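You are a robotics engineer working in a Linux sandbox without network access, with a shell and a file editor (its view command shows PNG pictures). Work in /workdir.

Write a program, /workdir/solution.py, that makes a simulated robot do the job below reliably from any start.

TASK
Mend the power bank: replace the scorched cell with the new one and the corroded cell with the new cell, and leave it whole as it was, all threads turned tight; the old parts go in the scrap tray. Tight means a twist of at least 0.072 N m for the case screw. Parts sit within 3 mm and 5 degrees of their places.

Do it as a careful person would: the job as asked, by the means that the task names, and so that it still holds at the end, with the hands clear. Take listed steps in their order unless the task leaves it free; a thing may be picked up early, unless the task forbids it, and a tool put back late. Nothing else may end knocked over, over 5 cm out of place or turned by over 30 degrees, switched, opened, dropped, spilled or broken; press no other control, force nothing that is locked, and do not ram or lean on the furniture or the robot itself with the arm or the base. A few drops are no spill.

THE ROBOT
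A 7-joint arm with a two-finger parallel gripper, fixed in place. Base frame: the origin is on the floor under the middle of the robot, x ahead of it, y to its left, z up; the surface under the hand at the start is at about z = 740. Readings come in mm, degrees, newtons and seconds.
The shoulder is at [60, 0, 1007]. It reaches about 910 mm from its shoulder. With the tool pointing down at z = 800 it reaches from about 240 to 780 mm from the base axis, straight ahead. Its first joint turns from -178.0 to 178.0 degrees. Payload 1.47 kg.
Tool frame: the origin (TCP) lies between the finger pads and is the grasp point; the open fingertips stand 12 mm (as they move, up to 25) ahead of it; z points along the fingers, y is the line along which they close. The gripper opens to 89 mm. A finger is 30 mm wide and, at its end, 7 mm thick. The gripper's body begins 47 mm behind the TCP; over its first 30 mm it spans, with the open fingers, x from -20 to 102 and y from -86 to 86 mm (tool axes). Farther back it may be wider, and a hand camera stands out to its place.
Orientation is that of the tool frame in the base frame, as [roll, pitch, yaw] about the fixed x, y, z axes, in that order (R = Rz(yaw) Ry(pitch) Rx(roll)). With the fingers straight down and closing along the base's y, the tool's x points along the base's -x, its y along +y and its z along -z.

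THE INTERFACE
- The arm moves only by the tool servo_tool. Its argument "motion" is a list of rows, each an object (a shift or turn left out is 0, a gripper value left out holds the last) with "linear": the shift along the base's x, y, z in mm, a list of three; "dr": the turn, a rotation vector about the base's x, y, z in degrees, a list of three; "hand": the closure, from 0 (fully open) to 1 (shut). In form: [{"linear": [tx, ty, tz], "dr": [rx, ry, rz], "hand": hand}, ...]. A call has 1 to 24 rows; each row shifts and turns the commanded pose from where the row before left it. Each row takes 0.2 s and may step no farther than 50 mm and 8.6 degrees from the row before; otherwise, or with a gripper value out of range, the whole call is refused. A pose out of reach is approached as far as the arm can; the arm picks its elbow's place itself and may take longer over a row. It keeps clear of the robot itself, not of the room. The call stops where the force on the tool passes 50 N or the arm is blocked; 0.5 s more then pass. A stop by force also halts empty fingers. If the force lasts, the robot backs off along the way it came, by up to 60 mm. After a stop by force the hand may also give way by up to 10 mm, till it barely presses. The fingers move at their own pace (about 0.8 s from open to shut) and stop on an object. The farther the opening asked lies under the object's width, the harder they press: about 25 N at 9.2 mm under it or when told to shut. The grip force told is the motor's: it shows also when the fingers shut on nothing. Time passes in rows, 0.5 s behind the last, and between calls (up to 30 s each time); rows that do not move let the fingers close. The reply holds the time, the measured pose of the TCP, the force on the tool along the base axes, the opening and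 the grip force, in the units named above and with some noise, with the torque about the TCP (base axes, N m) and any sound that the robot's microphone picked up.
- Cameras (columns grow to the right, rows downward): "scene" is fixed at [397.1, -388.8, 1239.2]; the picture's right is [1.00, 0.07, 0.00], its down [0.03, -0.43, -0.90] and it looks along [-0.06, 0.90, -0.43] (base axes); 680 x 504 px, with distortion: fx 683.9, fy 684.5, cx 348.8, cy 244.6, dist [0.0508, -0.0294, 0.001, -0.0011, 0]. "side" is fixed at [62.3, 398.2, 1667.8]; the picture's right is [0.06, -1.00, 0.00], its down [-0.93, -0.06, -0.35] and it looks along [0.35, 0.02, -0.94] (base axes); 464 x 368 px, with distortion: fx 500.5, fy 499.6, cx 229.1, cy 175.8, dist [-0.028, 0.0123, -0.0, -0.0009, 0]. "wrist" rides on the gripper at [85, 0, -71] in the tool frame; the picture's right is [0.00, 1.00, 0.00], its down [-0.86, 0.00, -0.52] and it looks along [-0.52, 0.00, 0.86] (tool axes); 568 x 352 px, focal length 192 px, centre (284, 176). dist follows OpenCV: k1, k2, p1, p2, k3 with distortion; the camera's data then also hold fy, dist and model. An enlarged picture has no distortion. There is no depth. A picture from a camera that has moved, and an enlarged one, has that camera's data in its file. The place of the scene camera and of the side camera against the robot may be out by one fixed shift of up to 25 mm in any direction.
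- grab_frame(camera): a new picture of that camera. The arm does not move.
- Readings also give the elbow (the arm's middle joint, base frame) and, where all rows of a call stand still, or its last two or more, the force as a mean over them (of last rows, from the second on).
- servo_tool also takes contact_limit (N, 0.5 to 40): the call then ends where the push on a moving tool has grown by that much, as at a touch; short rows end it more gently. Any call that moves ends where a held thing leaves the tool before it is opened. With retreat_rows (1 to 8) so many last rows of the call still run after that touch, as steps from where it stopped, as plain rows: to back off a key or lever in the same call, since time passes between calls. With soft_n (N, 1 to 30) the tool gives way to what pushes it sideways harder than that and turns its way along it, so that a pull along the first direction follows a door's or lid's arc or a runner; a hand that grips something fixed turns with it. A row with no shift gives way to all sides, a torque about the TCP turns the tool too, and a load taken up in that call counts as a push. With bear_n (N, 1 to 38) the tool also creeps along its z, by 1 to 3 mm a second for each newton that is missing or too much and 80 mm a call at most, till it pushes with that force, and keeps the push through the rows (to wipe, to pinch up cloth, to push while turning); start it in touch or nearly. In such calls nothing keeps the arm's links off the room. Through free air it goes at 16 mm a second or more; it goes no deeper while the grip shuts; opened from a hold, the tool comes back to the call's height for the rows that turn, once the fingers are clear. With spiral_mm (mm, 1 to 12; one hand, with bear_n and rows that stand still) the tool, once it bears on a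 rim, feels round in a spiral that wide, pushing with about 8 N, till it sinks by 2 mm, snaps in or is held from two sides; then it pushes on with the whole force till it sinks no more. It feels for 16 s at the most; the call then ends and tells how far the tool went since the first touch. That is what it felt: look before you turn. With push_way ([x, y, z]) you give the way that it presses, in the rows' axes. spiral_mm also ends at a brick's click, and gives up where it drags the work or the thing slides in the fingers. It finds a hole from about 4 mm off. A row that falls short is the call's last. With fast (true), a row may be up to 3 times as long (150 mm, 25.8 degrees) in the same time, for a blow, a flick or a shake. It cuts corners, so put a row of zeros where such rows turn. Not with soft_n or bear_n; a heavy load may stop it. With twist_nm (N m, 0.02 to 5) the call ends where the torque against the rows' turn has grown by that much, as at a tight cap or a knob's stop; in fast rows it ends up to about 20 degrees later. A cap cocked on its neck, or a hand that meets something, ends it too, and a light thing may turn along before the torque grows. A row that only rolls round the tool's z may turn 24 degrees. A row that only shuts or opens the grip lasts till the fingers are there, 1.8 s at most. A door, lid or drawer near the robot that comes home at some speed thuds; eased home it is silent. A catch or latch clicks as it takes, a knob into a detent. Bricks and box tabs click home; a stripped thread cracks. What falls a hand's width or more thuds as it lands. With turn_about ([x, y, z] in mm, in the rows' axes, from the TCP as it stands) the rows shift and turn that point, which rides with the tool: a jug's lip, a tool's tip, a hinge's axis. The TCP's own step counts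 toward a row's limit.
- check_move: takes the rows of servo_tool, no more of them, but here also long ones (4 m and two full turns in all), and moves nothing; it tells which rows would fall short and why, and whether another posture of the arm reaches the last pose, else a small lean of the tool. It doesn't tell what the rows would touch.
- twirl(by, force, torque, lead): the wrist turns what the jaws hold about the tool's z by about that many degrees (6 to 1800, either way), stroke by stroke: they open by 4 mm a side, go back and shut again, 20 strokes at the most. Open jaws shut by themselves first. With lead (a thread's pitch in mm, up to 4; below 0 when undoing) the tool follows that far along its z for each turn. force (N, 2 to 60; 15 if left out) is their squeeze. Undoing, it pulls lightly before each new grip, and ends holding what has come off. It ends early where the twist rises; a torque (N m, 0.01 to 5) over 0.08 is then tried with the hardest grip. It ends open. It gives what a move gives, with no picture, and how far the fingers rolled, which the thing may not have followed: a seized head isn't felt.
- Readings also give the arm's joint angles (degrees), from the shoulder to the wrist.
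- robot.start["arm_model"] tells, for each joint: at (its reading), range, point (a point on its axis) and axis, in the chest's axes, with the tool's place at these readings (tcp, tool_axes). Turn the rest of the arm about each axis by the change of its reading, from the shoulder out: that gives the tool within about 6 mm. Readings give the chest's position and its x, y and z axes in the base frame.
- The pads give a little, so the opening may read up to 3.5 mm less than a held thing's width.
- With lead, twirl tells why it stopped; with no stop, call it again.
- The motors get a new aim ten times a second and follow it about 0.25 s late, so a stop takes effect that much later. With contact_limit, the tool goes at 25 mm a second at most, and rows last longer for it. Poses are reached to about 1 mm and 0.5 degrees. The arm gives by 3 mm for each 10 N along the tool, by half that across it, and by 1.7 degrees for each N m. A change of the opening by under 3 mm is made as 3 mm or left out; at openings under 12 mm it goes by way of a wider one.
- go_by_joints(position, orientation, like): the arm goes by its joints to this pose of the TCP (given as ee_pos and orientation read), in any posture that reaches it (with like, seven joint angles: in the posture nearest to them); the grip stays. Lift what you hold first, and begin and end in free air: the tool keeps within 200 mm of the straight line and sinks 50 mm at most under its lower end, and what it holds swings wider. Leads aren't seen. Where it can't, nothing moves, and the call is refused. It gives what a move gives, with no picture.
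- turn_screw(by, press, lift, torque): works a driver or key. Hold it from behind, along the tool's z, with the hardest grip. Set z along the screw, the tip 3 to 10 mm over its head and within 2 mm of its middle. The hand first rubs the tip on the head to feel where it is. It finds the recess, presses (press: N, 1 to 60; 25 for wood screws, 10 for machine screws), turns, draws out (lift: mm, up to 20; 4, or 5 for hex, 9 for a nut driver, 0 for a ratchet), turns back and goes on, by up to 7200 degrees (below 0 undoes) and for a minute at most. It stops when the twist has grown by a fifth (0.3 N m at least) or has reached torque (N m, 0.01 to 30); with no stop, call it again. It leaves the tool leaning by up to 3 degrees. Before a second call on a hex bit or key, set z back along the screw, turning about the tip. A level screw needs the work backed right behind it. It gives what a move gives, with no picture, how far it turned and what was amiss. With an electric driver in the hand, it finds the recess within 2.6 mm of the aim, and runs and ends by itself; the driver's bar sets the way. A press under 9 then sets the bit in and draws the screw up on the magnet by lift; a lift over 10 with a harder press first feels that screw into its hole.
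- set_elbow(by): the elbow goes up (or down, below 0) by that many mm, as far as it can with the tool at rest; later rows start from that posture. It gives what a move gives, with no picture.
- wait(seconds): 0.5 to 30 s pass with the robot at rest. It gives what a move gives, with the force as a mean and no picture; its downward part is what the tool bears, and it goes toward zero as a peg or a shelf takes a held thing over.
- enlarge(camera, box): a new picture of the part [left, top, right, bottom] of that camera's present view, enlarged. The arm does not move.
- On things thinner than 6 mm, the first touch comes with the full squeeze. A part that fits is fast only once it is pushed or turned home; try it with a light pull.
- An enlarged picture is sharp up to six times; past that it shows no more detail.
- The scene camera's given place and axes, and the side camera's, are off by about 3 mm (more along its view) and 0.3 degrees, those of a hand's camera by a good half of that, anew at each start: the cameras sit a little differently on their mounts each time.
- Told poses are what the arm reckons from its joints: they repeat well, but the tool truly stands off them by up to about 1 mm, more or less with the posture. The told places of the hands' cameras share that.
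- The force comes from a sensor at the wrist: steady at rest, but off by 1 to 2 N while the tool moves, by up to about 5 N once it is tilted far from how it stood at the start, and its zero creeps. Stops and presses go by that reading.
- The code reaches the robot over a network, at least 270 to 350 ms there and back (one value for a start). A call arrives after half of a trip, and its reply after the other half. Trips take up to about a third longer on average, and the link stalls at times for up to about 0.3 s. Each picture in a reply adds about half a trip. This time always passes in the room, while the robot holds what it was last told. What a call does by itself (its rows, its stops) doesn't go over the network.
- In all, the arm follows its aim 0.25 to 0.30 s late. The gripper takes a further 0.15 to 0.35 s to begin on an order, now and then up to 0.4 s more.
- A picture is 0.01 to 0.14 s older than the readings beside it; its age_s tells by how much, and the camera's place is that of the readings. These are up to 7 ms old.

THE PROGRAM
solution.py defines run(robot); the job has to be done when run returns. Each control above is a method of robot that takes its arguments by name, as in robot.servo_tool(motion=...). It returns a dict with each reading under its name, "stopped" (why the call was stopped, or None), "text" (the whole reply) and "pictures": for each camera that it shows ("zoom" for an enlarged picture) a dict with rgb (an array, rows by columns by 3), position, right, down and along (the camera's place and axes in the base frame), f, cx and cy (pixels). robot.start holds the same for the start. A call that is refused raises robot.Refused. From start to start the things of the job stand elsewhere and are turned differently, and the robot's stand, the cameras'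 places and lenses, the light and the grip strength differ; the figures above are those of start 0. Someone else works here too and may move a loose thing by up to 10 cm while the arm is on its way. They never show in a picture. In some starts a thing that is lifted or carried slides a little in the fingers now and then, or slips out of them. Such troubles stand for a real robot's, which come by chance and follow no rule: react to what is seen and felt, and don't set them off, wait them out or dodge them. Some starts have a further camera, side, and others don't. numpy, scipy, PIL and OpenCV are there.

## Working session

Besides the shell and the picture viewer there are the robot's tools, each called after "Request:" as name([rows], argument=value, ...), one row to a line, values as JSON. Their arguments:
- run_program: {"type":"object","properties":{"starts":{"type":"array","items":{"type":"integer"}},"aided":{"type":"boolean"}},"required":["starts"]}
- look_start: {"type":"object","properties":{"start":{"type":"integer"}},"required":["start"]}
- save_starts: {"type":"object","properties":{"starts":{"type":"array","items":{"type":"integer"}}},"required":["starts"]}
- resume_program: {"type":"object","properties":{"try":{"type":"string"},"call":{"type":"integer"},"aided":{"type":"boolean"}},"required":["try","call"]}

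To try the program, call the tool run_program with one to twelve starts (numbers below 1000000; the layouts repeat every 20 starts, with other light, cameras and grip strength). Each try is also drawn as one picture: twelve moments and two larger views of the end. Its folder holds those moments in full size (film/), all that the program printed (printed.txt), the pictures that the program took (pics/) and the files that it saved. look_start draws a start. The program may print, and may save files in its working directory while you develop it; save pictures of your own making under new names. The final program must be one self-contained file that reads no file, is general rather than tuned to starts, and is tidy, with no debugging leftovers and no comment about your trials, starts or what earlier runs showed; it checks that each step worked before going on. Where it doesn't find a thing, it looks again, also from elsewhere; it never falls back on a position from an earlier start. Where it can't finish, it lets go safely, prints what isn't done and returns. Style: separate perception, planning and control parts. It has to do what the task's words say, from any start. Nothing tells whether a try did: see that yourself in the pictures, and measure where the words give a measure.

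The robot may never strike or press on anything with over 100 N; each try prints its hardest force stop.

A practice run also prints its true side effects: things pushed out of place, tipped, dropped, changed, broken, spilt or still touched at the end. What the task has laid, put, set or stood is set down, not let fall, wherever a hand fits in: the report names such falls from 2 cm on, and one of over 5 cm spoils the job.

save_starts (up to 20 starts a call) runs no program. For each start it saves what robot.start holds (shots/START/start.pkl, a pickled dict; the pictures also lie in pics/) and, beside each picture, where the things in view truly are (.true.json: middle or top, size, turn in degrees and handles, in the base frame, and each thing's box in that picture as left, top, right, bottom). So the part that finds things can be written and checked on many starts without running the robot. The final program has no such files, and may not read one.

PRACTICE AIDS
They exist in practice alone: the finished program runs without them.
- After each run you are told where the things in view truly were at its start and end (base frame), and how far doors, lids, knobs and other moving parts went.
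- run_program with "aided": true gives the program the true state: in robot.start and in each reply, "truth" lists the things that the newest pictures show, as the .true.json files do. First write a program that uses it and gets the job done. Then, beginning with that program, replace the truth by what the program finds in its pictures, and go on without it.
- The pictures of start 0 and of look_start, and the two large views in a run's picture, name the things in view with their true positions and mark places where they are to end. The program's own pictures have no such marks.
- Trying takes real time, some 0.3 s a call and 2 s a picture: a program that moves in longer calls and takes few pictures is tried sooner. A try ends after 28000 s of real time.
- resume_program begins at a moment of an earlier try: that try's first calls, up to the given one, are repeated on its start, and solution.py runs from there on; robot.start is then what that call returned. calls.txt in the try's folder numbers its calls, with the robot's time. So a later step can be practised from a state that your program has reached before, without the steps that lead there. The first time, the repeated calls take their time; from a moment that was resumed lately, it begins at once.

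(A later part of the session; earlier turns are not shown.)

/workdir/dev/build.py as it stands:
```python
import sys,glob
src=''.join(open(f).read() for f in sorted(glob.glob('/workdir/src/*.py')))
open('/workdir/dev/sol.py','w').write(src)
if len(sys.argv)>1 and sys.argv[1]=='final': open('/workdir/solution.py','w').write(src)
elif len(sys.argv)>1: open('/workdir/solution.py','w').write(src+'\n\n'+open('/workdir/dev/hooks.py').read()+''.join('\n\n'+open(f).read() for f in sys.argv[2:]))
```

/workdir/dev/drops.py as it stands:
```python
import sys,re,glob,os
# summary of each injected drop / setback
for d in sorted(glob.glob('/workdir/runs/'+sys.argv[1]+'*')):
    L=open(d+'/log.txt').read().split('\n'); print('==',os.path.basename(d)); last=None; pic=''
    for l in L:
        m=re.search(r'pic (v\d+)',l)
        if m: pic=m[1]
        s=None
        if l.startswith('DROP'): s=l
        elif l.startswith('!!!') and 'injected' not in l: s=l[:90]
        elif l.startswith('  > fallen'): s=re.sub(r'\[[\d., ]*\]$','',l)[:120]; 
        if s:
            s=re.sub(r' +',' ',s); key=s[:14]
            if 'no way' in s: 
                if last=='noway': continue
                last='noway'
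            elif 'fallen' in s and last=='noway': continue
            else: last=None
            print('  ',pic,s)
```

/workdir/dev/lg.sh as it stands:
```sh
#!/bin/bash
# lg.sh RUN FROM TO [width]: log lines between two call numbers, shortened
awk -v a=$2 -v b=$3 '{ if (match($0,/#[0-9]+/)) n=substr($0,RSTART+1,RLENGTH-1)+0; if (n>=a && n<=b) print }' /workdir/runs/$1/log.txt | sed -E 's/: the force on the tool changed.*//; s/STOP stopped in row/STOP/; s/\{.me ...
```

```bash
cd /workdir && bash dev/lg.sh 048_start105 184 202 | grep -v "pic v"; echo; bash dev/lg.sh 048_start115 228 272 | grep -v "pic v"
```

```text
#184 414s reach<take<pick [219.54 -28.3 72.1] y179.7 t[0.3 -0.] F [0.3 -0.3 0.1] Tz 0.02 g 28.1 0.1 
#185 416s open<shut<grasp [219.61 -28.37 72.2] y179.7 t[0.3 -0.] F [-0. -0.1 0.3] Tz 0.02 g 15.8 28.0 
#186 418s rise<take<pick [219.33 -27.94 78.8] y179.7 t[0.3 -0.] F [-0.3 -0.1 -0.3] Tz 0.01 g 15.8 28.1 
#187 423s carry<mount<replace [-20.72 -58.34 117.9] y-179.9 t[0.3 0.] F [-0.3 -0.1 -0.3] Tz 0.02 g 15.8 27.9 
 > held ('[-20.63 -58.08 49.72] y0.1 t[0.3 0.]', 'moved 0.5') [0.98, 0.98, 0.98]
#189 427s carry<lower<put [-20.96 -0.43 120.6] y-179.8 t[0. -0.2] F [0.1 -0. -0.1] Tz 0.01 g 15.8 28.0 
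#190 428s reach<lower<put [-20.19 -0.36 120.6] y-179.9 t[0. -0.2] F [-0.1 0.4 -0.3] Tz 0.01 g 15.8 27.7 
#191 432s feel<lower<put [-21.11 -0.43 106.7] y-179.9 t[0. -0.2] F [-0.2 0.1 -0.1] Tz 0.01 g 15.8 27.8 STOP 14
#192 433s rise<lower<put [-20.12 0.14 112.3] y-179.9 t[0. -0.2] F [-0.2 0.2 -0.4] Tz 0.01 g 15.8 28.1 
 > held ('[-20.33 0.5 44.74] y0.1 t[-0. -0.2]', 'moved 0.7') [0.97, 0.97, 0.97]
#194 437s carry<lower<put [-20.75 -0.5 120.3] y-179.4 t[-0.1 0.5] F [0. 0.3 -0.3] Tz 0.01 g 15.8 28.1 
#195 438s reach<lower<put [-20.61 -0.64 120.3] y-179.4 t[-0.1 0.5] F [-0.1 0.1 -0.3] Tz 0.01 g 15.8 27.7 
#196 441s feel<lower<put [-20.96 -0.57 107.] y-179.6 t[-0. 0.2] F [-0.3 0. 0.2] Tz 0.02 g 15.8 28.1 STOP 13
#197 462s spiral<lower<put [-22.3 2.33 77.8] y-178.7 t[-0. 1.5] F [-1.5 -5.9 7.4] Tz 0.01 g 15.8 27.8 {'the tool went since the first touch': [0.8, 2.8, -0.2]}
#198 464s open<release<put [-22.02 1.91 77.9] y-178.8 t[-0. 1.6] F [0.1 0.1 -0.1] Tz 0.0 g 28.1 0.2 
#199 466s release<put<mount [-21.66 4.38 112.3] y-178.7 t[0.1 0.9] F [-0.1 0. -0.2] Tz 0.01 g 28.1 0.1 
 fit find_resting<sight<put ['v027'] x [0.1 0.68 0. -0. -0. 0.] share 1.00
 > find_resting [-21.14 0.17 10.] y0.2 t[-0. -0.]
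#201 468s go<look_at_tray<scrap [-21.73 4.45 145.2] y-178.8 t[0.1 0.9] F [-0.2 0.1 -0.1] Tz 0.01 g 28.1 0.0 
#202 472s go<look_at_tray<scrap [-302.77 -11.87 239.8] y90.2 t[0.2 0.1] F [-0.1 0.1 0.3] Tz 0.02 g 28.1 0.1 

#228 516s open<shut<grasp [279.39 -28.9 72.] y-179.8 t[-0. 0.2] F [0.2 -0.1 -0.2] Tz -0.01 g 16.1 28.0 
#229 517s rise<take<pick [279.49 -28.9 78.9] y-179.8 t[-0. 0.2] F [0.6 -0.2 -1.1] Tz -0.02 g 16.1 28.1 
#230 523s carry<mount<replace [21.41 -58.9 118.] y179.7 t[0.3 -0.3] F [0.2 -0.2 -1.1] Tz -0.02 g 16.1 27.6 
 > held ('[21.61 -58.47 49.6] y-0.3 t[0.4 -0.2]', 'moved 0.5') [0.96, 0.99, 1.0]
#232 528s carry<lower<put [20.97 -1.1 119.4] y179.7 t[-0.1 0.1] F [0. 0.1 -1.2] Tz -0.02 g 16.1 27.6 
#233 529s reach<lower<put [21.07 -1.1 119.6] y179.7 t[-0.1 0.1] F [0.4 -0.1 -1.1] Tz -0.02 g 16.1 28.3 
#234 532s feel<lower<put [20.47 -0.3 107.1] y179.7 t[-0.1 0.1] F [-0.1 -0.1 -0.3] Tz -0.01 g 16.1 28.4 STOP 13
#235 534s rise<lower<put [21.07 -0.3 112.4] y179.7 t[-0.1 0.1] F [0.4 -0.2 -0.6] Tz -0.01 g 16.1 28.3 
 > held ('[20.58 -0.48 45.28] y-0.3 t[-0.2 0.1]', 'moved 0.9') [0.92, 0.94, 0.95]
#237 537s carry<lower<put [20.97 -0.5 119.7] y179.7 t[-0.1 0.1] F [0.2 0.1 -1.] Tz -0.01 g 16.1 28.0 
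#238 538s reach<lower<put [20.97 -0.6 119.7] y179.7 t[-0.1 0.1] F [0.3 -0.1 -0.9] Tz -0.02 g 16.1 28.6 
#239 542s feel<lower<put [20.77 -1. 107.3] y179.7 t[-0.1 0.1] F [0.1 -0.1 -0.9] Tz -0.02 g 16.1 27.9 STOP 14
#240 563s spiral<lower<put [20.18 1.41 77.9] y-179.3 t[-0.5 0.9] F [-1. -7. 6.3] Tz -0.02 g 16.1 27.3 {'the tool went since the first touch': [2.2, 0.7, -0.1]}
#241 566s open<release<put [20.27 0.9 78.] y-179.3 t[-0.4 0.9] F [0.3 -0.2 -0.5] Tz -0.02 g 27.5 0.0 
#242 568s release<put<mount [20.19 5.31 113.8] y-179.3 t[-0.8 0.5] F [0.1 -0.3 -0.5] Tz -0.02 g 27.9 0.0 
 fit find_resting<sight<put ['v037'] x [0.58 0.08 0. -0. -0. 0.] share 1.00
 > find_resting [21.25 -0.14 10.01] y-0.1 t[-0. -0.]
#244 570s go<look_at_cells<close_case [19.89 4.61 144.6] y-179.3 t[-0.8 0.5] F [0.3 -0.1 -0.8] Tz -0.02 g 27.9 0.0 
#245 574s go<look_at_cells<close_case [0.87 -0.64 149.4] y90.0 t[-0.2 -0.3] F [0.7 -0.5 -0.4] Tz -0.01 g 27.9 0.0 
 > cell_kinds ['good', 'good', 'good', 'good', 'good']
#247 576s go<look_at_case<mount [-0.19 -60.54 149.6] y90.1 t[0.1 0.1] F [0.3 0.1 -0.4] Tz -0.02 g 27.9 0.1 
 fit find_case<look_at_case<mount ['v039'] x [-0.06 0.91 0. -0. 0. 0.13] share 0.90
 > find_case [0.08 0.24 0.01] y-0.0 t[0. 0.]
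 > choose_hold [('hold', array([-0. , -0. , 28.3]), 0), '[-171.45 -113.79 0.1] y-0.4 t[-0. -0.]', '[0.08 0.24 76.01] y-0.0 t[0. 0.]']
#249 581s go<take<pick [-171.14 -114.27 63.1] y179.6 t[-0.1 -0.1] F [0.4 -0. -0.1] Tz -0.01 g 24.9 0.0 
 fit find_resting<sight<take ['v040'] x [0.13 -0.08 -0. -0. 0. -0.05] share 1.00
 > find_resting [-171.37 -113.66 0.1] y-0.4 t[-0. -0.]
#251 583s take<pick<mount [-171.24 -114.17 63.3] y179.6 t[-0.1 -0.1] F [0.4 -0.2 -0.2] Tz -0.01 g 24.9 0.1 
#252 586s reach<take<pick [-171.54 -113.87 31.5] y179.6 t[-0. -0.1] F [0.3 -0.1 -0.2] Tz -0.01 g 24.9 0.1 
#253 588s reach<take<pick [-171.54 -113.97 28.4] y179.6 t[-0.1 -0.1] F [0.3 -0. -0.4] Tz 0.0 g 24.9 0.0 
#254 590s open<shut<grasp [-171.64 -113.87 28.5] y179.6 t[-0. -0.1] F [0.3 -0.1 -0.4] Tz 0.0 g 14.1 27.9 
#255 591s rise<take<pick [-171.54 -113.97 35.3] y179.6 t[-0. -0.1] F [0.3 -0.3 -0.8] Tz -0.01 g 14.1 27.9 
#256 596s carry<mount<close_case [-0.18 -57.54 78.2] y-179.9 t[-0.1 0.3] F [0.4 -0.2 -0.8] Tz -0.01 g 14.1 28.0 
 > held ('[-0.59 -58.04 50.57] y0.1 t[0.2 0.3]', 'moved 1.0') [0.93, 0.93, 1.0]
#258 600s carry<lower<put [-0.43 0.56 132.3] y-179.9 t[-0.1 -0.2] F [0.4 -0.1 -0.4] Tz -0.01 g 14.1 27.8 
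#259 602s reach<lower<put [-0.43 0.46 132.3] y-179.9 t[-0.1 -0.2] F [0.4 -0.2 -0.8] Tz -0.01 g 14.1 27.4 
#260 605s feel<lower<put [-0.23 0.36 121.2] y-179.9 t[-0.1 -0.2] F [0.4 -0.2 -0.1] Tz -0.02 g 14.1 27.8 STOP 12
#261 606s rise<lower<put [-0.23 0.56 126.3] y-179.9 t[-0.1 -0.2] F [0.4 -0.1 -0.7] Tz -0.02 g 14.1 28.0 
 > held ('[-0.75 0.43 98.73] y0.2 t[0. -0.2]', 'moved 1.1') [0.95, 0.95, 1.0]
#263 609s carry<lower<put [-0.13 0.26 132.2] y179.6 t[0.3 0.1] F [0.3 -0.4 -0.8] Tz -0.02 g 14.1 27.7 
#264 611s reach<lower<put [-0.13 0.26 132.3] y179.6 t[0.3 0.1] F [0.4 -0.5 -0.7] Tz -0.02 g 14.1 27.6 
#265 614s feel<lower<put [-0.53 0.06 120.6] y179.6 t[0.4 0.1] F [0.3 -0.2 -0.1] Tz -0.02 g 14.1 27.7 STOP 12
#266 621s spiral<lower<put [-1.33 0.56 104.7] y-180.0 t[-3.3 -0.] F [-0. -0.1 0.2] Tz -0.02 g 14.1 27.9 STOP 3: it sank and bears again, or is held from two sides; the co
#267 622s open<release<put [-1.23 0.66 104.7] y-180.0 t[-3.2 -0.] F [0.4 -0. -0.4] Tz -0.01 g 26.0 0.0 
#268 624s release<put<mount [-0.93 0.66 131.2] y-180.0 t[-3.2 -0.1] F [0.6 -0.4 -0.6] Tz -0.03 g 26.0 0.1 
 fit find_resting<sight<put ['v043'] x [-0.04 -0.04 0. -0. 0. -0.] share 0.92
 > find_resting [0.12 0.2 76.02] y-0.0 t[-0. 0.]
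#270 626s go<look_at_case<mount [-1.13 0.16 145.3] y-180.0 t[-3.2 -0.1] F [0.3 -0.1 -0.5] Tz -0.02 g 26.0 0.0 
#271 630s go<look_at_case<mount [0.01 -59.14 150.2] y90.0 t[0.2 0.1] F [0.2 -0.1 -0.7] Tz -0.02 g 26.0 0.1 
 fit find_case<look_at_case<mount ['v044'] x [-0.26 0.1 0. 0. -0. -0.01] share 0.97
 > find_case [-0.18 0.34 0.02] y-0.0 t[0. 0.]
 > choose_hold [('hold', array([-0., -0., 55.]), 0), '[-271.53 -23.89 0.1] y-0.2 t[-0. -0.]', '[-0.18 0.34 40.02] y-0.0 t[0. 0.]']
```

```bash
cd /workdir && for d in runs/0[2-4]*; do if [ -f $d/log.txt ] && ! grep -q "^DROP" $d/log.txt; then n=$(grep -c '^!!!' $d/log.txt); e=$(grep '^END' $d/log.txt | head -1); if [ $n -gt 0 ]; then echo "$d $e :: $(grep '^!!!' $d/log.txt | cut -c5-70 | head -3 | tr '\n' '|')"; fi; fi; done; echo; ls runs | wc -l; ls runs | cut -c1-3 | uniq -c | tr '\n' ' '
```

```text
runs/021_start10 END 21.3 :: Stopped: the new cells or the scrap tray are not to be found. Not |
runs/021_start4 END 957.4 :: A screw: the hand met something as it turned.|A screw: the hand met something as it turned.|
runs/021_start5 END 422.5 :: Stopped: the cells in the case seem to be ['good', 'scorched', 'go|
runs/022_start20 END 433.7 :: The new cell: the hand met something on its way.|Stopped: the new cell is not to be found. Not done: replacing the |
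runs/022_start21 END 993.1 :: The screwdriver: it does not go into its place.|Stopped: the screwdriver is not to be found. Not done: tightening |
runs/022_start23 END 1003.3 :: The screwdriver: it does not go into its place.|Stopped: the screwdriver is not to be found. Not done: tightening |
runs/022_start26 END 652.0 :: The board: it does not go into its place.|Stopped: the board is not to be found. Not done: closing the case,|
runs/022_start27 END 494.1 :: The new cell: it does not go into its place.|Stopped: the new cell is not to be found. Not done: replacing the |
runs/022_start28 END 580.5 :: The new cell: it does not go into its place.|Stopped: the new cell is not to be found. Not done: replacing the |
runs/022_start29 END 664.3 :: The cover: it does not go into its place.|Stopped: the cover is not to be found. Not done: closing the case,|
runs/022_start30 END 396.3 :: The scorched cell: it slipped out of the fingers.|Stopped: the scorched cell is not to be found. Not done: replacing|
runs/022_start32 END 465.1 :: The corroded cell: it slipped out of the fingers.|Stopped: the corroded cell is not to be found. Not done: replacing|
runs/027_start34 END 504.1 :: The corroded cell: it did not stay where it was put.|Stopped: the corroded cell is not to be found. Not done: replacing|
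runs/027_start35 END 537.1 :: The corroded cell: it did not stay where it was put.|Stopped: the corroded cell is not to be found. Not done: replacing|
runs/027_start36 END 384.2 :: The scorched cell: it is not where it was.|Stopped: the scorched cell is not to be found. Not done: replacing|
runs/027_start37 END 503.6 :: The corroded cell: it did not stay where it was put.|Stopped: the corroded cell is not to be found. Not done: replacing|
runs/027_start38 END 390.9 :: The scorched cell: it is not where it was.|Stopped: the scorched cell is not to be found. Not done: replacing|
runs/027_start39 END 495.3 :: The corroded cell: it did not stay where it was put.|Stopped: the corroded cell is not to be found. Not done: replacing|
runs/027_start40 END 498.0 :: The corroded cell: it did not stay where it was put.|Stopped: the corroded cell is not to be found. Not done: replacing|
runs/027_start41 END 490.7 :: The corroded cell: it did not stay where it was put.|Stopped: the corroded cell is not to be found. Not done: replacing|
runs/027_start42 END 374.6 :: The scorched cell: it is not where it was.|Stopped: the scorched cell is not to be found. Not done: replacing|
runs/027_start43 END 476.9 :: The corroded cell: it did not stay where it was put.|Stopped: the corroded cell is not to be found. Not done: replacing|
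runs/027_start44 END 494.5 :: The corroded cell: it did not stay where it was put.|Stopped: the corroded cell is not to be found. Not done: replacing|
runs/027_start46 END 507.2 :: The corroded cell: it did not stay where it was put.|Stopped: the corroded cell is not to be found. Not done: replacing|
runs/028_start50 END 406.6 :: The scorched cell: it slipped out of the fingers.|Stopped: the scorched cell is not to be found. Not done: replacing|
runs/028_start53 END 573.0 :: The board: it is not where it was.|Stopped: the board is not to be found. Not done: closing the case,|
runs/028_start54 END 428.4 :: The new cell: it slipped out of the fingers.|Stopped: the new cell is not to be found. Not done: replacing the |
runs/028_start56 END 936.5 :: The screwdriver: its tip is not to be seen.|Stopped: the screwdriver is not to be found. Not done: tightening |
runs/035_start50 END 523.2 :: The scorched cell: it did not stay where it was put.|

156
      1 002       1 003       1 004       1 005       1 006       1 007       1 008       1 009       1 010       1 011       1 012       1 013      12 014      12 015       2 016       1 017       6 018       1 019       1 020       4 021      12 022       1 023       1 024       1 025       1 026      12 027      12 028       1 029       1 030       1 031       1 032       1 033       1 034       1 035       1 036       1 037      12 038       1 039       1 040       1 041      12 042      12 043       1 044       1 045       1 046       1 047      12 048       1 049 
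```

```bash
cd /workdir && grep -H "> held" runs/0[2-4]*/log.txt | grep -v "moved [01]\.\|moved 2\.[0-4]" | cut -c1-170 | head -50
```

```text
runs/037_start56/log.txt:  > held ('[242.47 -46.77  41.36] y-94.6 t[0.3 1.2]', 'moved 5.1') [1.0, 1.0, 1.0]
runs/038_start65/log.txt:  > held ('[ 242.02 -106.89   34.  ] y-179.8 t[-79.4   0.1]', 'moved 11.7') [0.88, 0.89, 0.93]
runs/038_start65/log.txt:  > held ('[ 246.63 -106.83   16.59] y1.7 t[84.4 -0.3]', 'moved 5.0') [0.99, 0.99, 1.0]
runs/038_start66/log.txt:  > held ('[ 319.79 -101.44   11.02] y0.0 t[0.5 0. ]', 'moved 4.4') [0.93, 0.93, 0.94]
runs/038_start66/log.txt:  > held ('[-68.58 -79.48  19.78] y43.5 t[45.  44.5]', 'moved 9.3') [0.87, 0.88, 0.9]
runs/038_start70/log.txt:  > held ('[ 299.22 -110.66   27.01] y-173.8 t[-86.6   0. ]', 'moved 5.8') [0.91, 0.92, 0.99]
runs/038_start70/log.txt:  > held ('[397.04  11.63  17.06] y133.1 t[ 45.  -44.7]', 'moved 5.6') [0.9, 0.91, 0.96]
runs/038_start71/log.txt:  > held ('[ 303.44 -107.91   24.11] y167.9 t[-89.7   0.3]', 'moved 3.6') [0.99, 0.99, 1.0]
runs/038_start71/log.txt:  > held ('[129.64 -98.91  13.67] y82.3 t[ -0.6 -49.6]', 'moved 4.0') [0.99, 0.99, 0.99]
runs/042_start74/log.txt:  > held ('[ 21.32 -58.82  47.62] y0.1 t[0.7 0.3]', 'moved 2.5') [0.99, 1.0, 1.0]
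runs/042_start75/log.txt:  > held ('[ -0.06 -57.99  46.37] y0.1 t[-0.1  0.2]', 'moved 4.0') [0.96, 0.96, 0.96]
runs/042_start75/log.txt:  > held ('[243.47  27.32  43.51] y9.8 t[ 2.6 -0.2]', 'moved 4.9') [0.99, 1.0, 1.0]
runs/042_start75/log.txt:  > held ('[265.31  33.47  33.27] y10.0 t[-10.8  -3.8]', 'moved 11.4') [0.94, 0.94, 0.97]
runs/042_start75/log.txt:  > held ('[258.83  32.76  33.58] y10.4 t[-6.1 -2.2]', 'moved 7.7') [0.91, 0.92, 0.94]
runs/042_start78/log.txt:  > held ('[248.26  39.26  46.39] y-80.0 t[ 0.9 -5.2]', 'moved 8.7') [0.96, 0.96, 0.96]
runs/042_start78/log.txt:  > held ('[250.49  23.38  36.89] y-80.0 t[-0.4  3.1]', 'moved 3.8') [0.95, 0.95, 0.96]
runs/042_start90/log.txt:  > held ('[ 21.07 -58.23  46.84] y-0.1 t[ 0.2 -0. ]', 'moved 3.1') [0.99, 1.0, 1.0]
runs/042_start91/log.txt:  > held ('[-270.93 -110.69    9.57] y0.2 t[0. 0.]', 'moved 5.8') [0.97, 0.97, 0.97]
runs/042_start91/log.txt:  > held ('[ -3.77 -58.35  37.52] y0.4 t[-0.1 -0.2]', 'moved 13.2') [0.95, 0.95, 0.95]
runs/043_start101/log.txt:  > held ('[-269.52 -107.45    9.39] y0.3 t[-0.   0.1]', 'moved 5.7') [0.96, 0.96, 0.96]
runs/043_start101/log.txt:  > held ('[-135.09  -97.52   10.6 ] y90.0 t[ 0.1 -3.4]', 'moved 6.1') [0.96, 0.97, 0.97]
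runs/043_start101/log.txt:  > held ('[  0.98 -58.82  45.09] y-0.3 t[-0.1 -0. ]', 'moved 5.1') [0.96, 0.97, 0.97]
runs/043_start102/log.txt:  > held ('[-1.44  0.12 59.78] y1.0 t[-5.2  0.1]', 'moved 7.2') [0.95, 0.95, 0.96]
runs/043_start92/log.txt:  > held ('[248.01  38.86  46.35] y-79.9 t[ 1.5 -8. ]', 'moved 10.1') [0.88, 0.9, 0.91]
runs/043_start92/log.txt:  > held ('[250.48  24.07  35.19] y-79.8 t[-0.7  4.5]', 'moved 4.3') [0.89, 0.89, 0.89]
runs/043_start92/log.txt:  > held ('[251.29  24.11  32.08] y-80.2 t[-1.8  4.3]', 'moved 4.6') [0.89, 0.9, 0.91]
runs/043_start92/log.txt:  > held ('[252.88  16.81  30.33] y-79.9 t[-3.4 14.9]', 'moved 17.5') [0.82, 0.89, 0.91]
runs/043_start92/log.txt:  > held ('[262.06  -8.97  35.03] y-79.2 t[-4.2 21.6]', 'moved 32.1') [0.83, 0.84, 0.85]
runs/043_start92/log.txt:  > held ('[-76.09 -97.14  10.45] y40.2 t[-44.8 -38.6]', 'moved 5.5') [0.95, 0.95, 0.96]
runs/043_start92/log.txt:  > held ('[ -74.76 -156.85   16.81] y41.9 t[-44.9 -42.2]', 'moved 5.4') [0.98, 0.98, 0.98]
runs/043_start94/log.txt:  > held ('[248.96  33.65  44.95] y-80.0 t[ 0.4 -2. ]', 'moved 4.1') [0.99, 1.0, 1.0]
runs/043_start95/log.txt:  > held ('[ 43.02 -22.2   56.59] y29.3 t[ 17.7 -70.7]', 'moved 4.9') [0.96, 0.97, 0.97]
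runs/043_start96/log.txt:  > held ('[238.59 -45.67  42.45] y-93.9 t[-0.2  1.8]', 'moved 4.9') [0.92, 0.93, 0.93]
runs/048_start107/log.txt:  > held ('[-270.74  -99.49   11.69] y0.2 t[-0.3 -0. ]', 'moved 3.6') [0.95, 0.95, 0.95]
runs/048_start113/log.txt:  > held ('[ 0.65 -0.81 52.63] y-0.2 t[ 0.5 -0.2]', 'moved 7.1') [0.98, 0.98, 0.98]
```

```bash
cd /workdir && grep -H '^!!!' runs/038*/log.txt runs/042*/log.txt runs/043*/log.txt | grep -v injected | sed 's/runs\///; s/\/log.txt:!!!//' | cut -c1-150; echo; python3 dev/drops.py 043 | cut -c1-200 | head -70
```

```text
038_start60 The scorched cell: the fingers shut to 0 mm, not to 16.
038_start60 The scorched cell: there is no way to grip it.
038_start60 The scorched cell: there is no way to grip it.
038_start60 The scorched cell: there is no way to grip it.
038_start60 The scorched cell: there is no way to grip it.
038_start60 The scorched cell: there is no way to grip it.
038_start60 The scorched cell: there is no way to grip it.
038_start60 Not done: putting the scorched cell in the tray, as the scorched cell could not be handled.
038_start60 The corroded cell: there is no way to grip it.
038_start60 The corroded cell: there is no way to grip it.
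038_start60 The corroded cell: there is no way to grip it.
038_start60 The corroded cell: there is no way to grip it.
038_start60 The corroded cell: there is no way to grip it.
038_start60 The corroded cell: there is no way to grip it.
038_start60 The corroded cell: there is no way to grip it.
038_start60 Not done: putting the corroded cell in the tray, as the corroded cell could not be handled.
038_start60 The screwdriver: there is no way to grip it.
038_start60 The screwdriver: there is no way to grip it.
038_start60 The screwdriver: there is no way to grip it.
038_start60 The screwdriver: there is no way to grip it.
038_start60 The screwdriver: there is no way to grip it.
038_start60 The screwdriver: there is no way to grip it.
038_start60 The screwdriver: there is no way to grip it.
038_start60 Stopped: the screwdriver could not be handled. Not done: tightening the screws, the last check.
038_start61 The scorched cell: it does not go into its place.
038_start61 The board: there is no way to grip it.
038_start61 The board: there is no way to grip it.
038_start61 The board: there is no way to grip it.
038_start61 The board: there is no way to grip it.
038_start61 The board: there is no way to grip it.
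038_start61 The board: there is no way to grip it.
038_start61 The board: there is no way to grip it.
038_start61 Stopped: the board could not be handled. Not done: closing the case, tightening the screws, the last check.
038_start62 The board: there is no way to grip it.
038_start62 The board: there is no way to grip it.
038_start62 The board: there is no way to grip it.
038_start62 The board: there is no way to grip it.
038_start62 The board: there is no way to grip it.
038_start62 The board: there is no way to grip it.
038_start62 The board: there is no way to grip it.
038_start62 Stopped: the board could not be handled. Not done: opening the case, replacing the scorched cell, replacing the corroded cell, closing the
038_start63 The corroded cell: there is no way to grip it.
038_start63 The corroded cell: there is no way to grip it.
038_start63 The corroded cell: there is no way to grip it.
038_start63 The corroded cell: there is no way to grip it.
038_start63 The corroded cell: there is no way to grip it.
038_start63 The corroded cell: there is no way to grip it.
038_start63 The corroded cell: there is no way to grip it.
038_start63 Not done: putting the corroded cell in the tray, as the corroded cell could not be handled.
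038_start63 Stopped: the board is not to be found. Not done: closing the case, tightening the screws, the last check.
038_start64 The board: there is no way to grip it.
038_start64 The board: there is no way to grip it.
038_start64 The board: there is no way to grip it.
038_start64 The board: there is no way to grip it.
038_start64 The board: there is no way to grip it.
038_start64 The board: there is no way to grip it.
038_start64 The board: there is no way to grip it.
038_start64 Stopped: the board could not be handled. Not done: opening the case, replacing the scorched cell, replacing the corroded cell, closing the
038_start65 The scorched cell: there is no way to grip it.
038_start65 The scorched cell: there is no way to grip it.
038_start65 The scorched cell: there is no way to grip it.
038_start65 The scorched cell: there is no way to grip it.
038_start65 The scorched cell: there is no way to grip it.
038_start65 The scorched cell: there is no way to grip it.
038_start65 The scorched cell: there is no way to grip it.
038_start65 Not done: putting the scorched cell in the tray, as the scorched cell could not be handled.
038_start65 The screwdriver: there is no way to grip it.
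038_start65 The screwdriver: there is no way to grip it.
038_start65 The screwdriver: there is no way to grip it.
038_start65 The screwdriver: there is no way to grip it.
038_start65 The screwdriver: there is no way to grip it.
038_start65 The screwdriver: there is no way to grip it.
038_start65 The screwdriver: there is no way to grip it.
038_start65 Stopped: the screwdriver could not be handled. Not done: tightening the screws, the last check.
038_start66 Not done: putting the corroded cell in the tray, as the corroded cell is not to be found.
038_start66 The board: the fingers shut to 0 mm, not to 14.
038_start66 The board: the fingers shut to 0 mm, not to 14.
038_start66 The board: there is no way to grip it.
038_start66 The board: the fingers shut to 0 mm, not to 14.
038_start66 The board: the fingers shut to 0 mm, not to 14.
038_start66 The board: there is no way to grip it.
038_start66 The board: the fingers shut to 0 mm, not to 14.
038_start66 The board: the fingers shut to 0 mm, not to 14.
038_start66 Stopped: the board could not be handled. Not done: closing the case, tightening the screws, the last check.
038_start67 The scorched cell: the tray is gone.
038_start67 Not done: putting the corroded cell in the tray, as the corroded cell is not to be found.
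038_start67 Stopped: the cells in the case seem to be ['good', 'good', 'good', 'corroded', 'good']. Not done: replacing the corroded cell, closing the
038_start68 The board: there is no way to grip it.
038_start68 The board: there is no way to grip it.
038_start68 The board: there is no way to grip it.
038_start68 The board: there is no way to grip it.
038_start68 The board: there is no way to grip it.
038_start68 The board: there is no way to grip it.
038_start68 The board: there is no way to grip it.
038_start68 Stopped: the board could not be handled. Not done: opening the case, replacing the scorched cell, replacing the corroded cell, closing the
038_start69 The board: there is no way to grip it.
038_start69 The board: there is no way to grip it.
038_start69 The board: there is no way to grip it.
038_start69 The board: there is no way to grip it.
038_start69 The board: there is no way to grip it.
038_start69 The board: there is no way to grip it.
038_start69 The board: there is no way to grip it.
038_start69 Stopped: the board could not be handled. Not done: opening the case, replacing the scorched cell, replacing the corroded cell, closing the
038_start70 The new cell: there is no way to grip it.
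038_start70 Stopped: the cells in the case seem to be ['good', 'good', None, 'good', 'good']. Not done: closing the case, tightening the screws, the l
038_start71 The new cell: there is no way to grip it.
038_start71 The corroded cell: there is no way to grip it.
038_start71 The corroded cell: there is no way to grip it.
038_start71 The corroded cell: there is no way to grip it.
038_start71 The corroded cell: there is no way to grip it.
038_start71 The corroded cell: there is no way to grip it.
038_start71 The corroded cell: there is no way to grip it.
038_start71 The corroded cell: the fingers shut to 0 mm, not to 16.
038_start71 Not done: putting the corroded cell in the tray, as the corroded cell could not be handled.
038_start71 The board: it is not where it was.
038_start71 The screwdriver: nothing bears it.
038_start71 Stopped: the screwdriver is not to be found. Not done: tightening the screws, the last check.
042_start73 The board: it is not where it was.
042_start73 The board: it is not where it was.
042_start73 The board: it is not where it was.
042_start73 The board: it is not where it was.
042_start73 The board: it is not where it was.
042_start73 The board: it is not where it was.
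042_start73 The board: it is not where it was.
042_start73 Stopped: the board could not be handled. Not done: closing the case, tightening the screws, the last check.
042_start74 The board: it is not where it was.
042_start74 The board: it is not where it was.
042_start74 The board: it is not where it was.
042_start74 The board: the arm does not reach there.
042_start74 The board: the hand met something on its way.
042_start74 The board: it did not stay where it was put.
042_start74 Stopped: the cover is not to be found. Not done: closing the case, tightening the screws, the last check.
042_start76 Stopped: the cover is not to be found. Not done: closing the case, tightening the screws, the last check.
042_start77 The screwdriver: there is no way to grip it.
042_start77 The screwdriver: there is no way to grip it.
042_start77 The screwdriver: there is no way to grip it.
042_start77 The screwdriver: there is no way to grip it.
042_start77 The screwdriver: there is no way to grip it.
042_start77 The screwdriver: there is no way to grip it.
042_start77 The screwdriver: there is no way to grip it.
042_start77 Stopped: the screwdriver could not be handled. Not done: tightening the screws, the last check.
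042_start79 Stopped: the screwdriver is not to be found. Not done: tightening the screws, the last check.
042_start81 Stopped: the cover is not to be found. Not done: closing the case, tightening the screws, the last check.
042_start86 Stopped: the screwdriver is not to be found. Not done: tightening the screws, the last check.
042_start90 The new cell: it slipped out of the fingers.
042_start90 Not done: putting the corroded cell in the tray, as the corroded cell is not to be found.
042_start90 Stopped: the cover is not to be found. Not done: closing the case, tightening the screws, the last check.
042_start91 Stopped: the screwdriver is not to be found. Not done: tightening the screws, the last check.
043_start100 Stopped: the screwdriver is not to be found. Not done: tightening the screws, the last check.
043_start101 The new cell: the hand met something on its way.
043_start101 The new cell: the fingers shut to 2 mm, not to 65.
043_start101 The board: it is not where it was.
043_start101 Stopped: the screwdriver is not to be found. Not done: tightening the screws, the last check.
043_start102 The board: it is not where it was.
043_start103 The cover: it is not where it was.
043_start103 Stopped: the screwdriver is not to be found. Not done: tightening the screws, the last check.
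043_start92 The scorched cell: it slipped out of the fingers.
043_start92 The new cell: the fingers shut to 0 mm, not to 16.
043_start92 The new cell: it slipped out of the fingers.
043_start92 The cover: it is not where it was.
043_start92 The screwdriver: it slipped out of the fingers.
043_start92 The screwdriver: it slipped out of the fingers.
043_start92 The screwdriver: it does not go into its place.
043_start92 The screwdriver: the arm does not reach there.
043_start92 The screwdriver: the arm does not reach there.
043_start92 Stopped: the screwdriver is not to be found. Not done: tightening the screws, the last check.
043_start93 The cover: it is not where it was.
043_start93 Stopped: the screwdriver is not to be found. Not done: tightening the screws, the last check.
043_start94 The scorched cell: there is no way to grip it.
043_start94 The scorched cell: there is no way to grip it.
043_start94 The scorched cell: there is no way to grip it.
043_start94 The scorched cell: there is no way to grip it.
043_start94 The scorched cell: there is no way to grip it.
043_start94 The scorched cell: there is no way to grip it.
043_start94 The scorched cell: there is no way to grip it.
043_start94 Not done: putting the scorched cell in the tray, as the scorched cell could not be handled.
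043_start94 The board: it is not where it was.
043_start94 The cover: it is not where it was.
043_start95 The cover: it is not where it was.
043_start96 The board: it is not where it was.
043_start96 The cover: it is not where it was.
043_start97 The board: it is not where it was.
043_start97 The cover: it is not where it was.
043_start97 Stopped: the screwdriver is not to be found. Not done: tightening the screws, the last check.
043_start98 The new cell: it slipped out of the fingers.
043_start98 The new cell: it slipped out of the fingers.
043_start98 The screwdriver: the hand met something on its way.
043_start98 Stopped: the screwdriver is not to be found. Not done: tightening the screws, the last check.
043_start99 The cover: it is not where it was.

== 043_start100
   v014 DROP board 1 28 [ 0.37 -0.38 97.1 ] y0.3 t[0. 0.]
   v022  > fallen ('[ 0.17 0.52 76.88] y0.3 t[ 0. -0.1]', [379.0, 364.0, 824.0], [0.0, -0.0, 1.0]) 
   v032 DROP new cell 16 22 [ 33.78 -51.46 42. ] y-20.0 t[0. 0.]
   v040  > fallen ('[ 55.15 -54.8 8.69] y-177.9 t[-78.9 11.1]', [397.0, 259.0, 748.0], [0.98, -0.19, -0.0]) 
   v050  > fallen ('[ 29.27 -112.77 0.01] y0.0 t[ 0. -0.]', [319.0, 264.0, 772.0], [0.0, -0.0, 1.0]) 
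   v074 DROP screwdriver 4 13 [-23.24 0.52 116.86] y139.0 t[0.1 0.2]
   v082  > fallen None 
   v094 !!! Stopped: the screwdriver is not to be found. Not done: tightening the screws, the last
== 043_start101
   v014 DROP board 9 28 [ -0.34 -46.8 61.02] y0.3 t[0.1 0. ]
   v022  > fallen ('[ -1.01 -95. 1.31] y-0.0 t[0.1 0.3]', [487.0, 262.0, 748.0], [0.0, 0.0, 1.0]) 
   v038 DROP new cell 44 52 [ 51.63 -54.8 41.99] y-31.6 t[0. 0.]
   v046  > fallen ('[ 55.47 -52.94 9.1 ] y173.1 t[-83.8 6.2]', [537.0, 277.0, 749.0], [-0.99, 0.11, 0.0]) 
   v047 !!! The new cell: the hand met something on its way.
   v055  > fallen ('[-82.12 -43.42 21.85] y-178.4 t[-78.1 -1.2]', [489.0, 334.0, 755.0], [0.98, 0.02, -0.21]) 
   v056 !!! The new cell: the fingers shut to 2 mm, not to 65.
   v064  > fallen ('[-55.75 -42.22 8.93] y0.4 t[89.4 0.5]', [463.0, 361.0, 748.0], [-1.0, -0.01, -0.0]) 
   v074  > fallen ('[-135.14 -101.23 0.01] y0.0 t[0. 0.]', [388.0, 353.0, 772.0], [0.0, 0.0, 1.0]) 
   v077 DROP fake move board [-93.08 19.36 0. ]
   v079 !!! The board: it is not where it was.
   v087  > fallen ('[ -1.51 -97.01 1.39] y-0.9 t[-0. -0.9]', [485.0, 261.0, 748.0], [-0.0, -0.02, 1.0]) 
   v099 DROP screwdriver 3 17 [ 59.55 1.19 133.08] y116.8 t[ 3.2 -0.5]
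   v107  > fallen None 
   v119 !!! Stopped: the screwdriver is not to be found. Not done: tightening the screws, the last
== 043_start102
   v037 DROP fake move board [ 11.26 -14.41 0. ]
   v039 !!! The board: it is not where it was.
   v047  > fallen ('[ 172.73 -121.95 0.01] y-0.2 t[0. 0.]', [414.0, 86.0, 748.0], [0.0, 0.0, 1.0]) 
   v048 DROP board 4 18 [ 129.62 -106.06 12.09] y0.0 t[ 0.1 -0. ]
   v056  > fallen ('[ 132.05 -106.68 1.48] y0.4 t[-0.1 -0.6]', [396.0, 125.0, 750.0], [-0.0, -0.01, 1.0]) 
   v069 DROP screwdriver 2 38 [251.19 26.86 34.71] y100.8 t[-3.4 4.5]
== 043_start103
   v032 DROP new cell 11 52 [240.72 -31.71 42.01] y131.7 t[-0. 0.1]
   v040  > fallen ('[242.9 -30.39 30.37] y122.8 t[-0.4 -0.5]', [669.0, 28.0, 804.0], [-0.01, -0.01, 1.0]) 
   v048 DROP fake move cover [-37.23 -32.65 0. ]
   v050 !!! The cover: it is not where it was.
   v058  > fallen ('[-271.96 -100.18 -0.03] y-0.6 t[ 0. -0.]', [258.0, 345.0, 769.0], [0.0, -0.0, 1.0]) 
   v067 DROP screwdriver 3 34 [ 0.75 -15.6 108.02] y179.6 t[0.3 0. ]
   v075  > fallen None 
   v087 !!! Stopped: the screwdriver is not to be found. Not done: tightening the screws, the last
== 043_start92
   v014 DROP board 22 28 [ 118.39 -105.55 15.81] y-0.0 t[-0. -0.]
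   v022  > fallen ('[ 119.66 -104.47 1.46] y-1.5 t[-0.1 -1.8]', [320.0, -230.0, 748.0], [-0.0, -0.03, 1.0]) 
   v026 !!! The scorched cell: it slipped out of the fingers.
   v034  > fallen None 
   v038  > fallen None 
   v042  > fallen None 
   v054  > fallen ('[-128.14 -28.61 0.01] y0.0 t[0. 0.]', [396.0, 18.0, 772.0], [0.0, 0.0, 1.0]) 
   v059 DROP new cell 6 51 [208.82 -29.13 42. ] y102.1 t[0. 0.]
   v067  > fallen ('[174.06 -97.08 8.59] y132.6 t[-44.4 45.6]', [351.0, -261.0, 748.0], [-0.7, 0.71, 0.0]) 
   v077  > fallen ('[-141.01 -102.15 8.81] y0.4 t[89.4 -0.2]', [323.0, -2.0, 748.0], [1.0, -0.0, 0.01]) 
   v077 !!! The new cell: the fingers shut to 0 mm, not to 16.
   v085  > fallen ('[ -58.24 -105.86 9.29] y165.4 t[-75.3 14.7]', [311.0, -83.0, 748.0], [0.97, -0.25, -0.01]) 
   v095  > fallen ('[ -28.52 -110.81 0.01] y0.0 t[0. 0.]', [314.0, -82.0, 772.0], [0.0, 0.0, 1.0]) 
   v103 !!! The new cell: it slipped out of the fingers.
   v111  > fallen ('[ 85.81 -49.83 0.01] y0.0 t[-0. 0.]', [375.0, -196.0, 772.0], [-0.0, 0.0, 1.0]) 
   v118 DROP fake move cover [-20.57 37.03 0. ]
   v120 !!! The cover: it is not where it was.
   v128  > fallen ('[-272.99 -76.62 0.02] y-0.0 t[-0. 0.]', [348.0, 163.0, 767.0], [-0.0, 0.0, 1.0]) 
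   v135 DROP screwdriver 2 38 [250.74 26.67 34.73] y-168.8 t[-3.5 5. ]
   v143  > fallen None 
   v147  > fallen ('[249.72 27.61 4.42] y12.5 t[ 2.4 -0. ]', [453.0, -362.0, 792.0], [0.04, -0.0, 1.0]) 
   v150 !!! The screwdriver: it slipped out of the fingers.
   v158  > fallen None 
   v162  > fallen ('[188.18 -24.09 4.89] y178.3 t[-76.9 7.4]', [407.0, -252.0, 753.0], [-0.97, 0.13, 0.19]) 
   v168 !!! The screwdriver: it slipped out of the fingers.
   v176  > fallen None 
   v180  > fallen ('[ 2.34 -139.03 7.95] y158.2 t[-65.2 23.5]', [305.0, -69.0, 753.0], [-0.91, 0.4, 0.13]) 
   v185 !!! The screwdriver: it does not go into its place.
```

```bash
cd /workdir && python3 dev/build.py dev dev/x9.py
```

```text
(no output)
```

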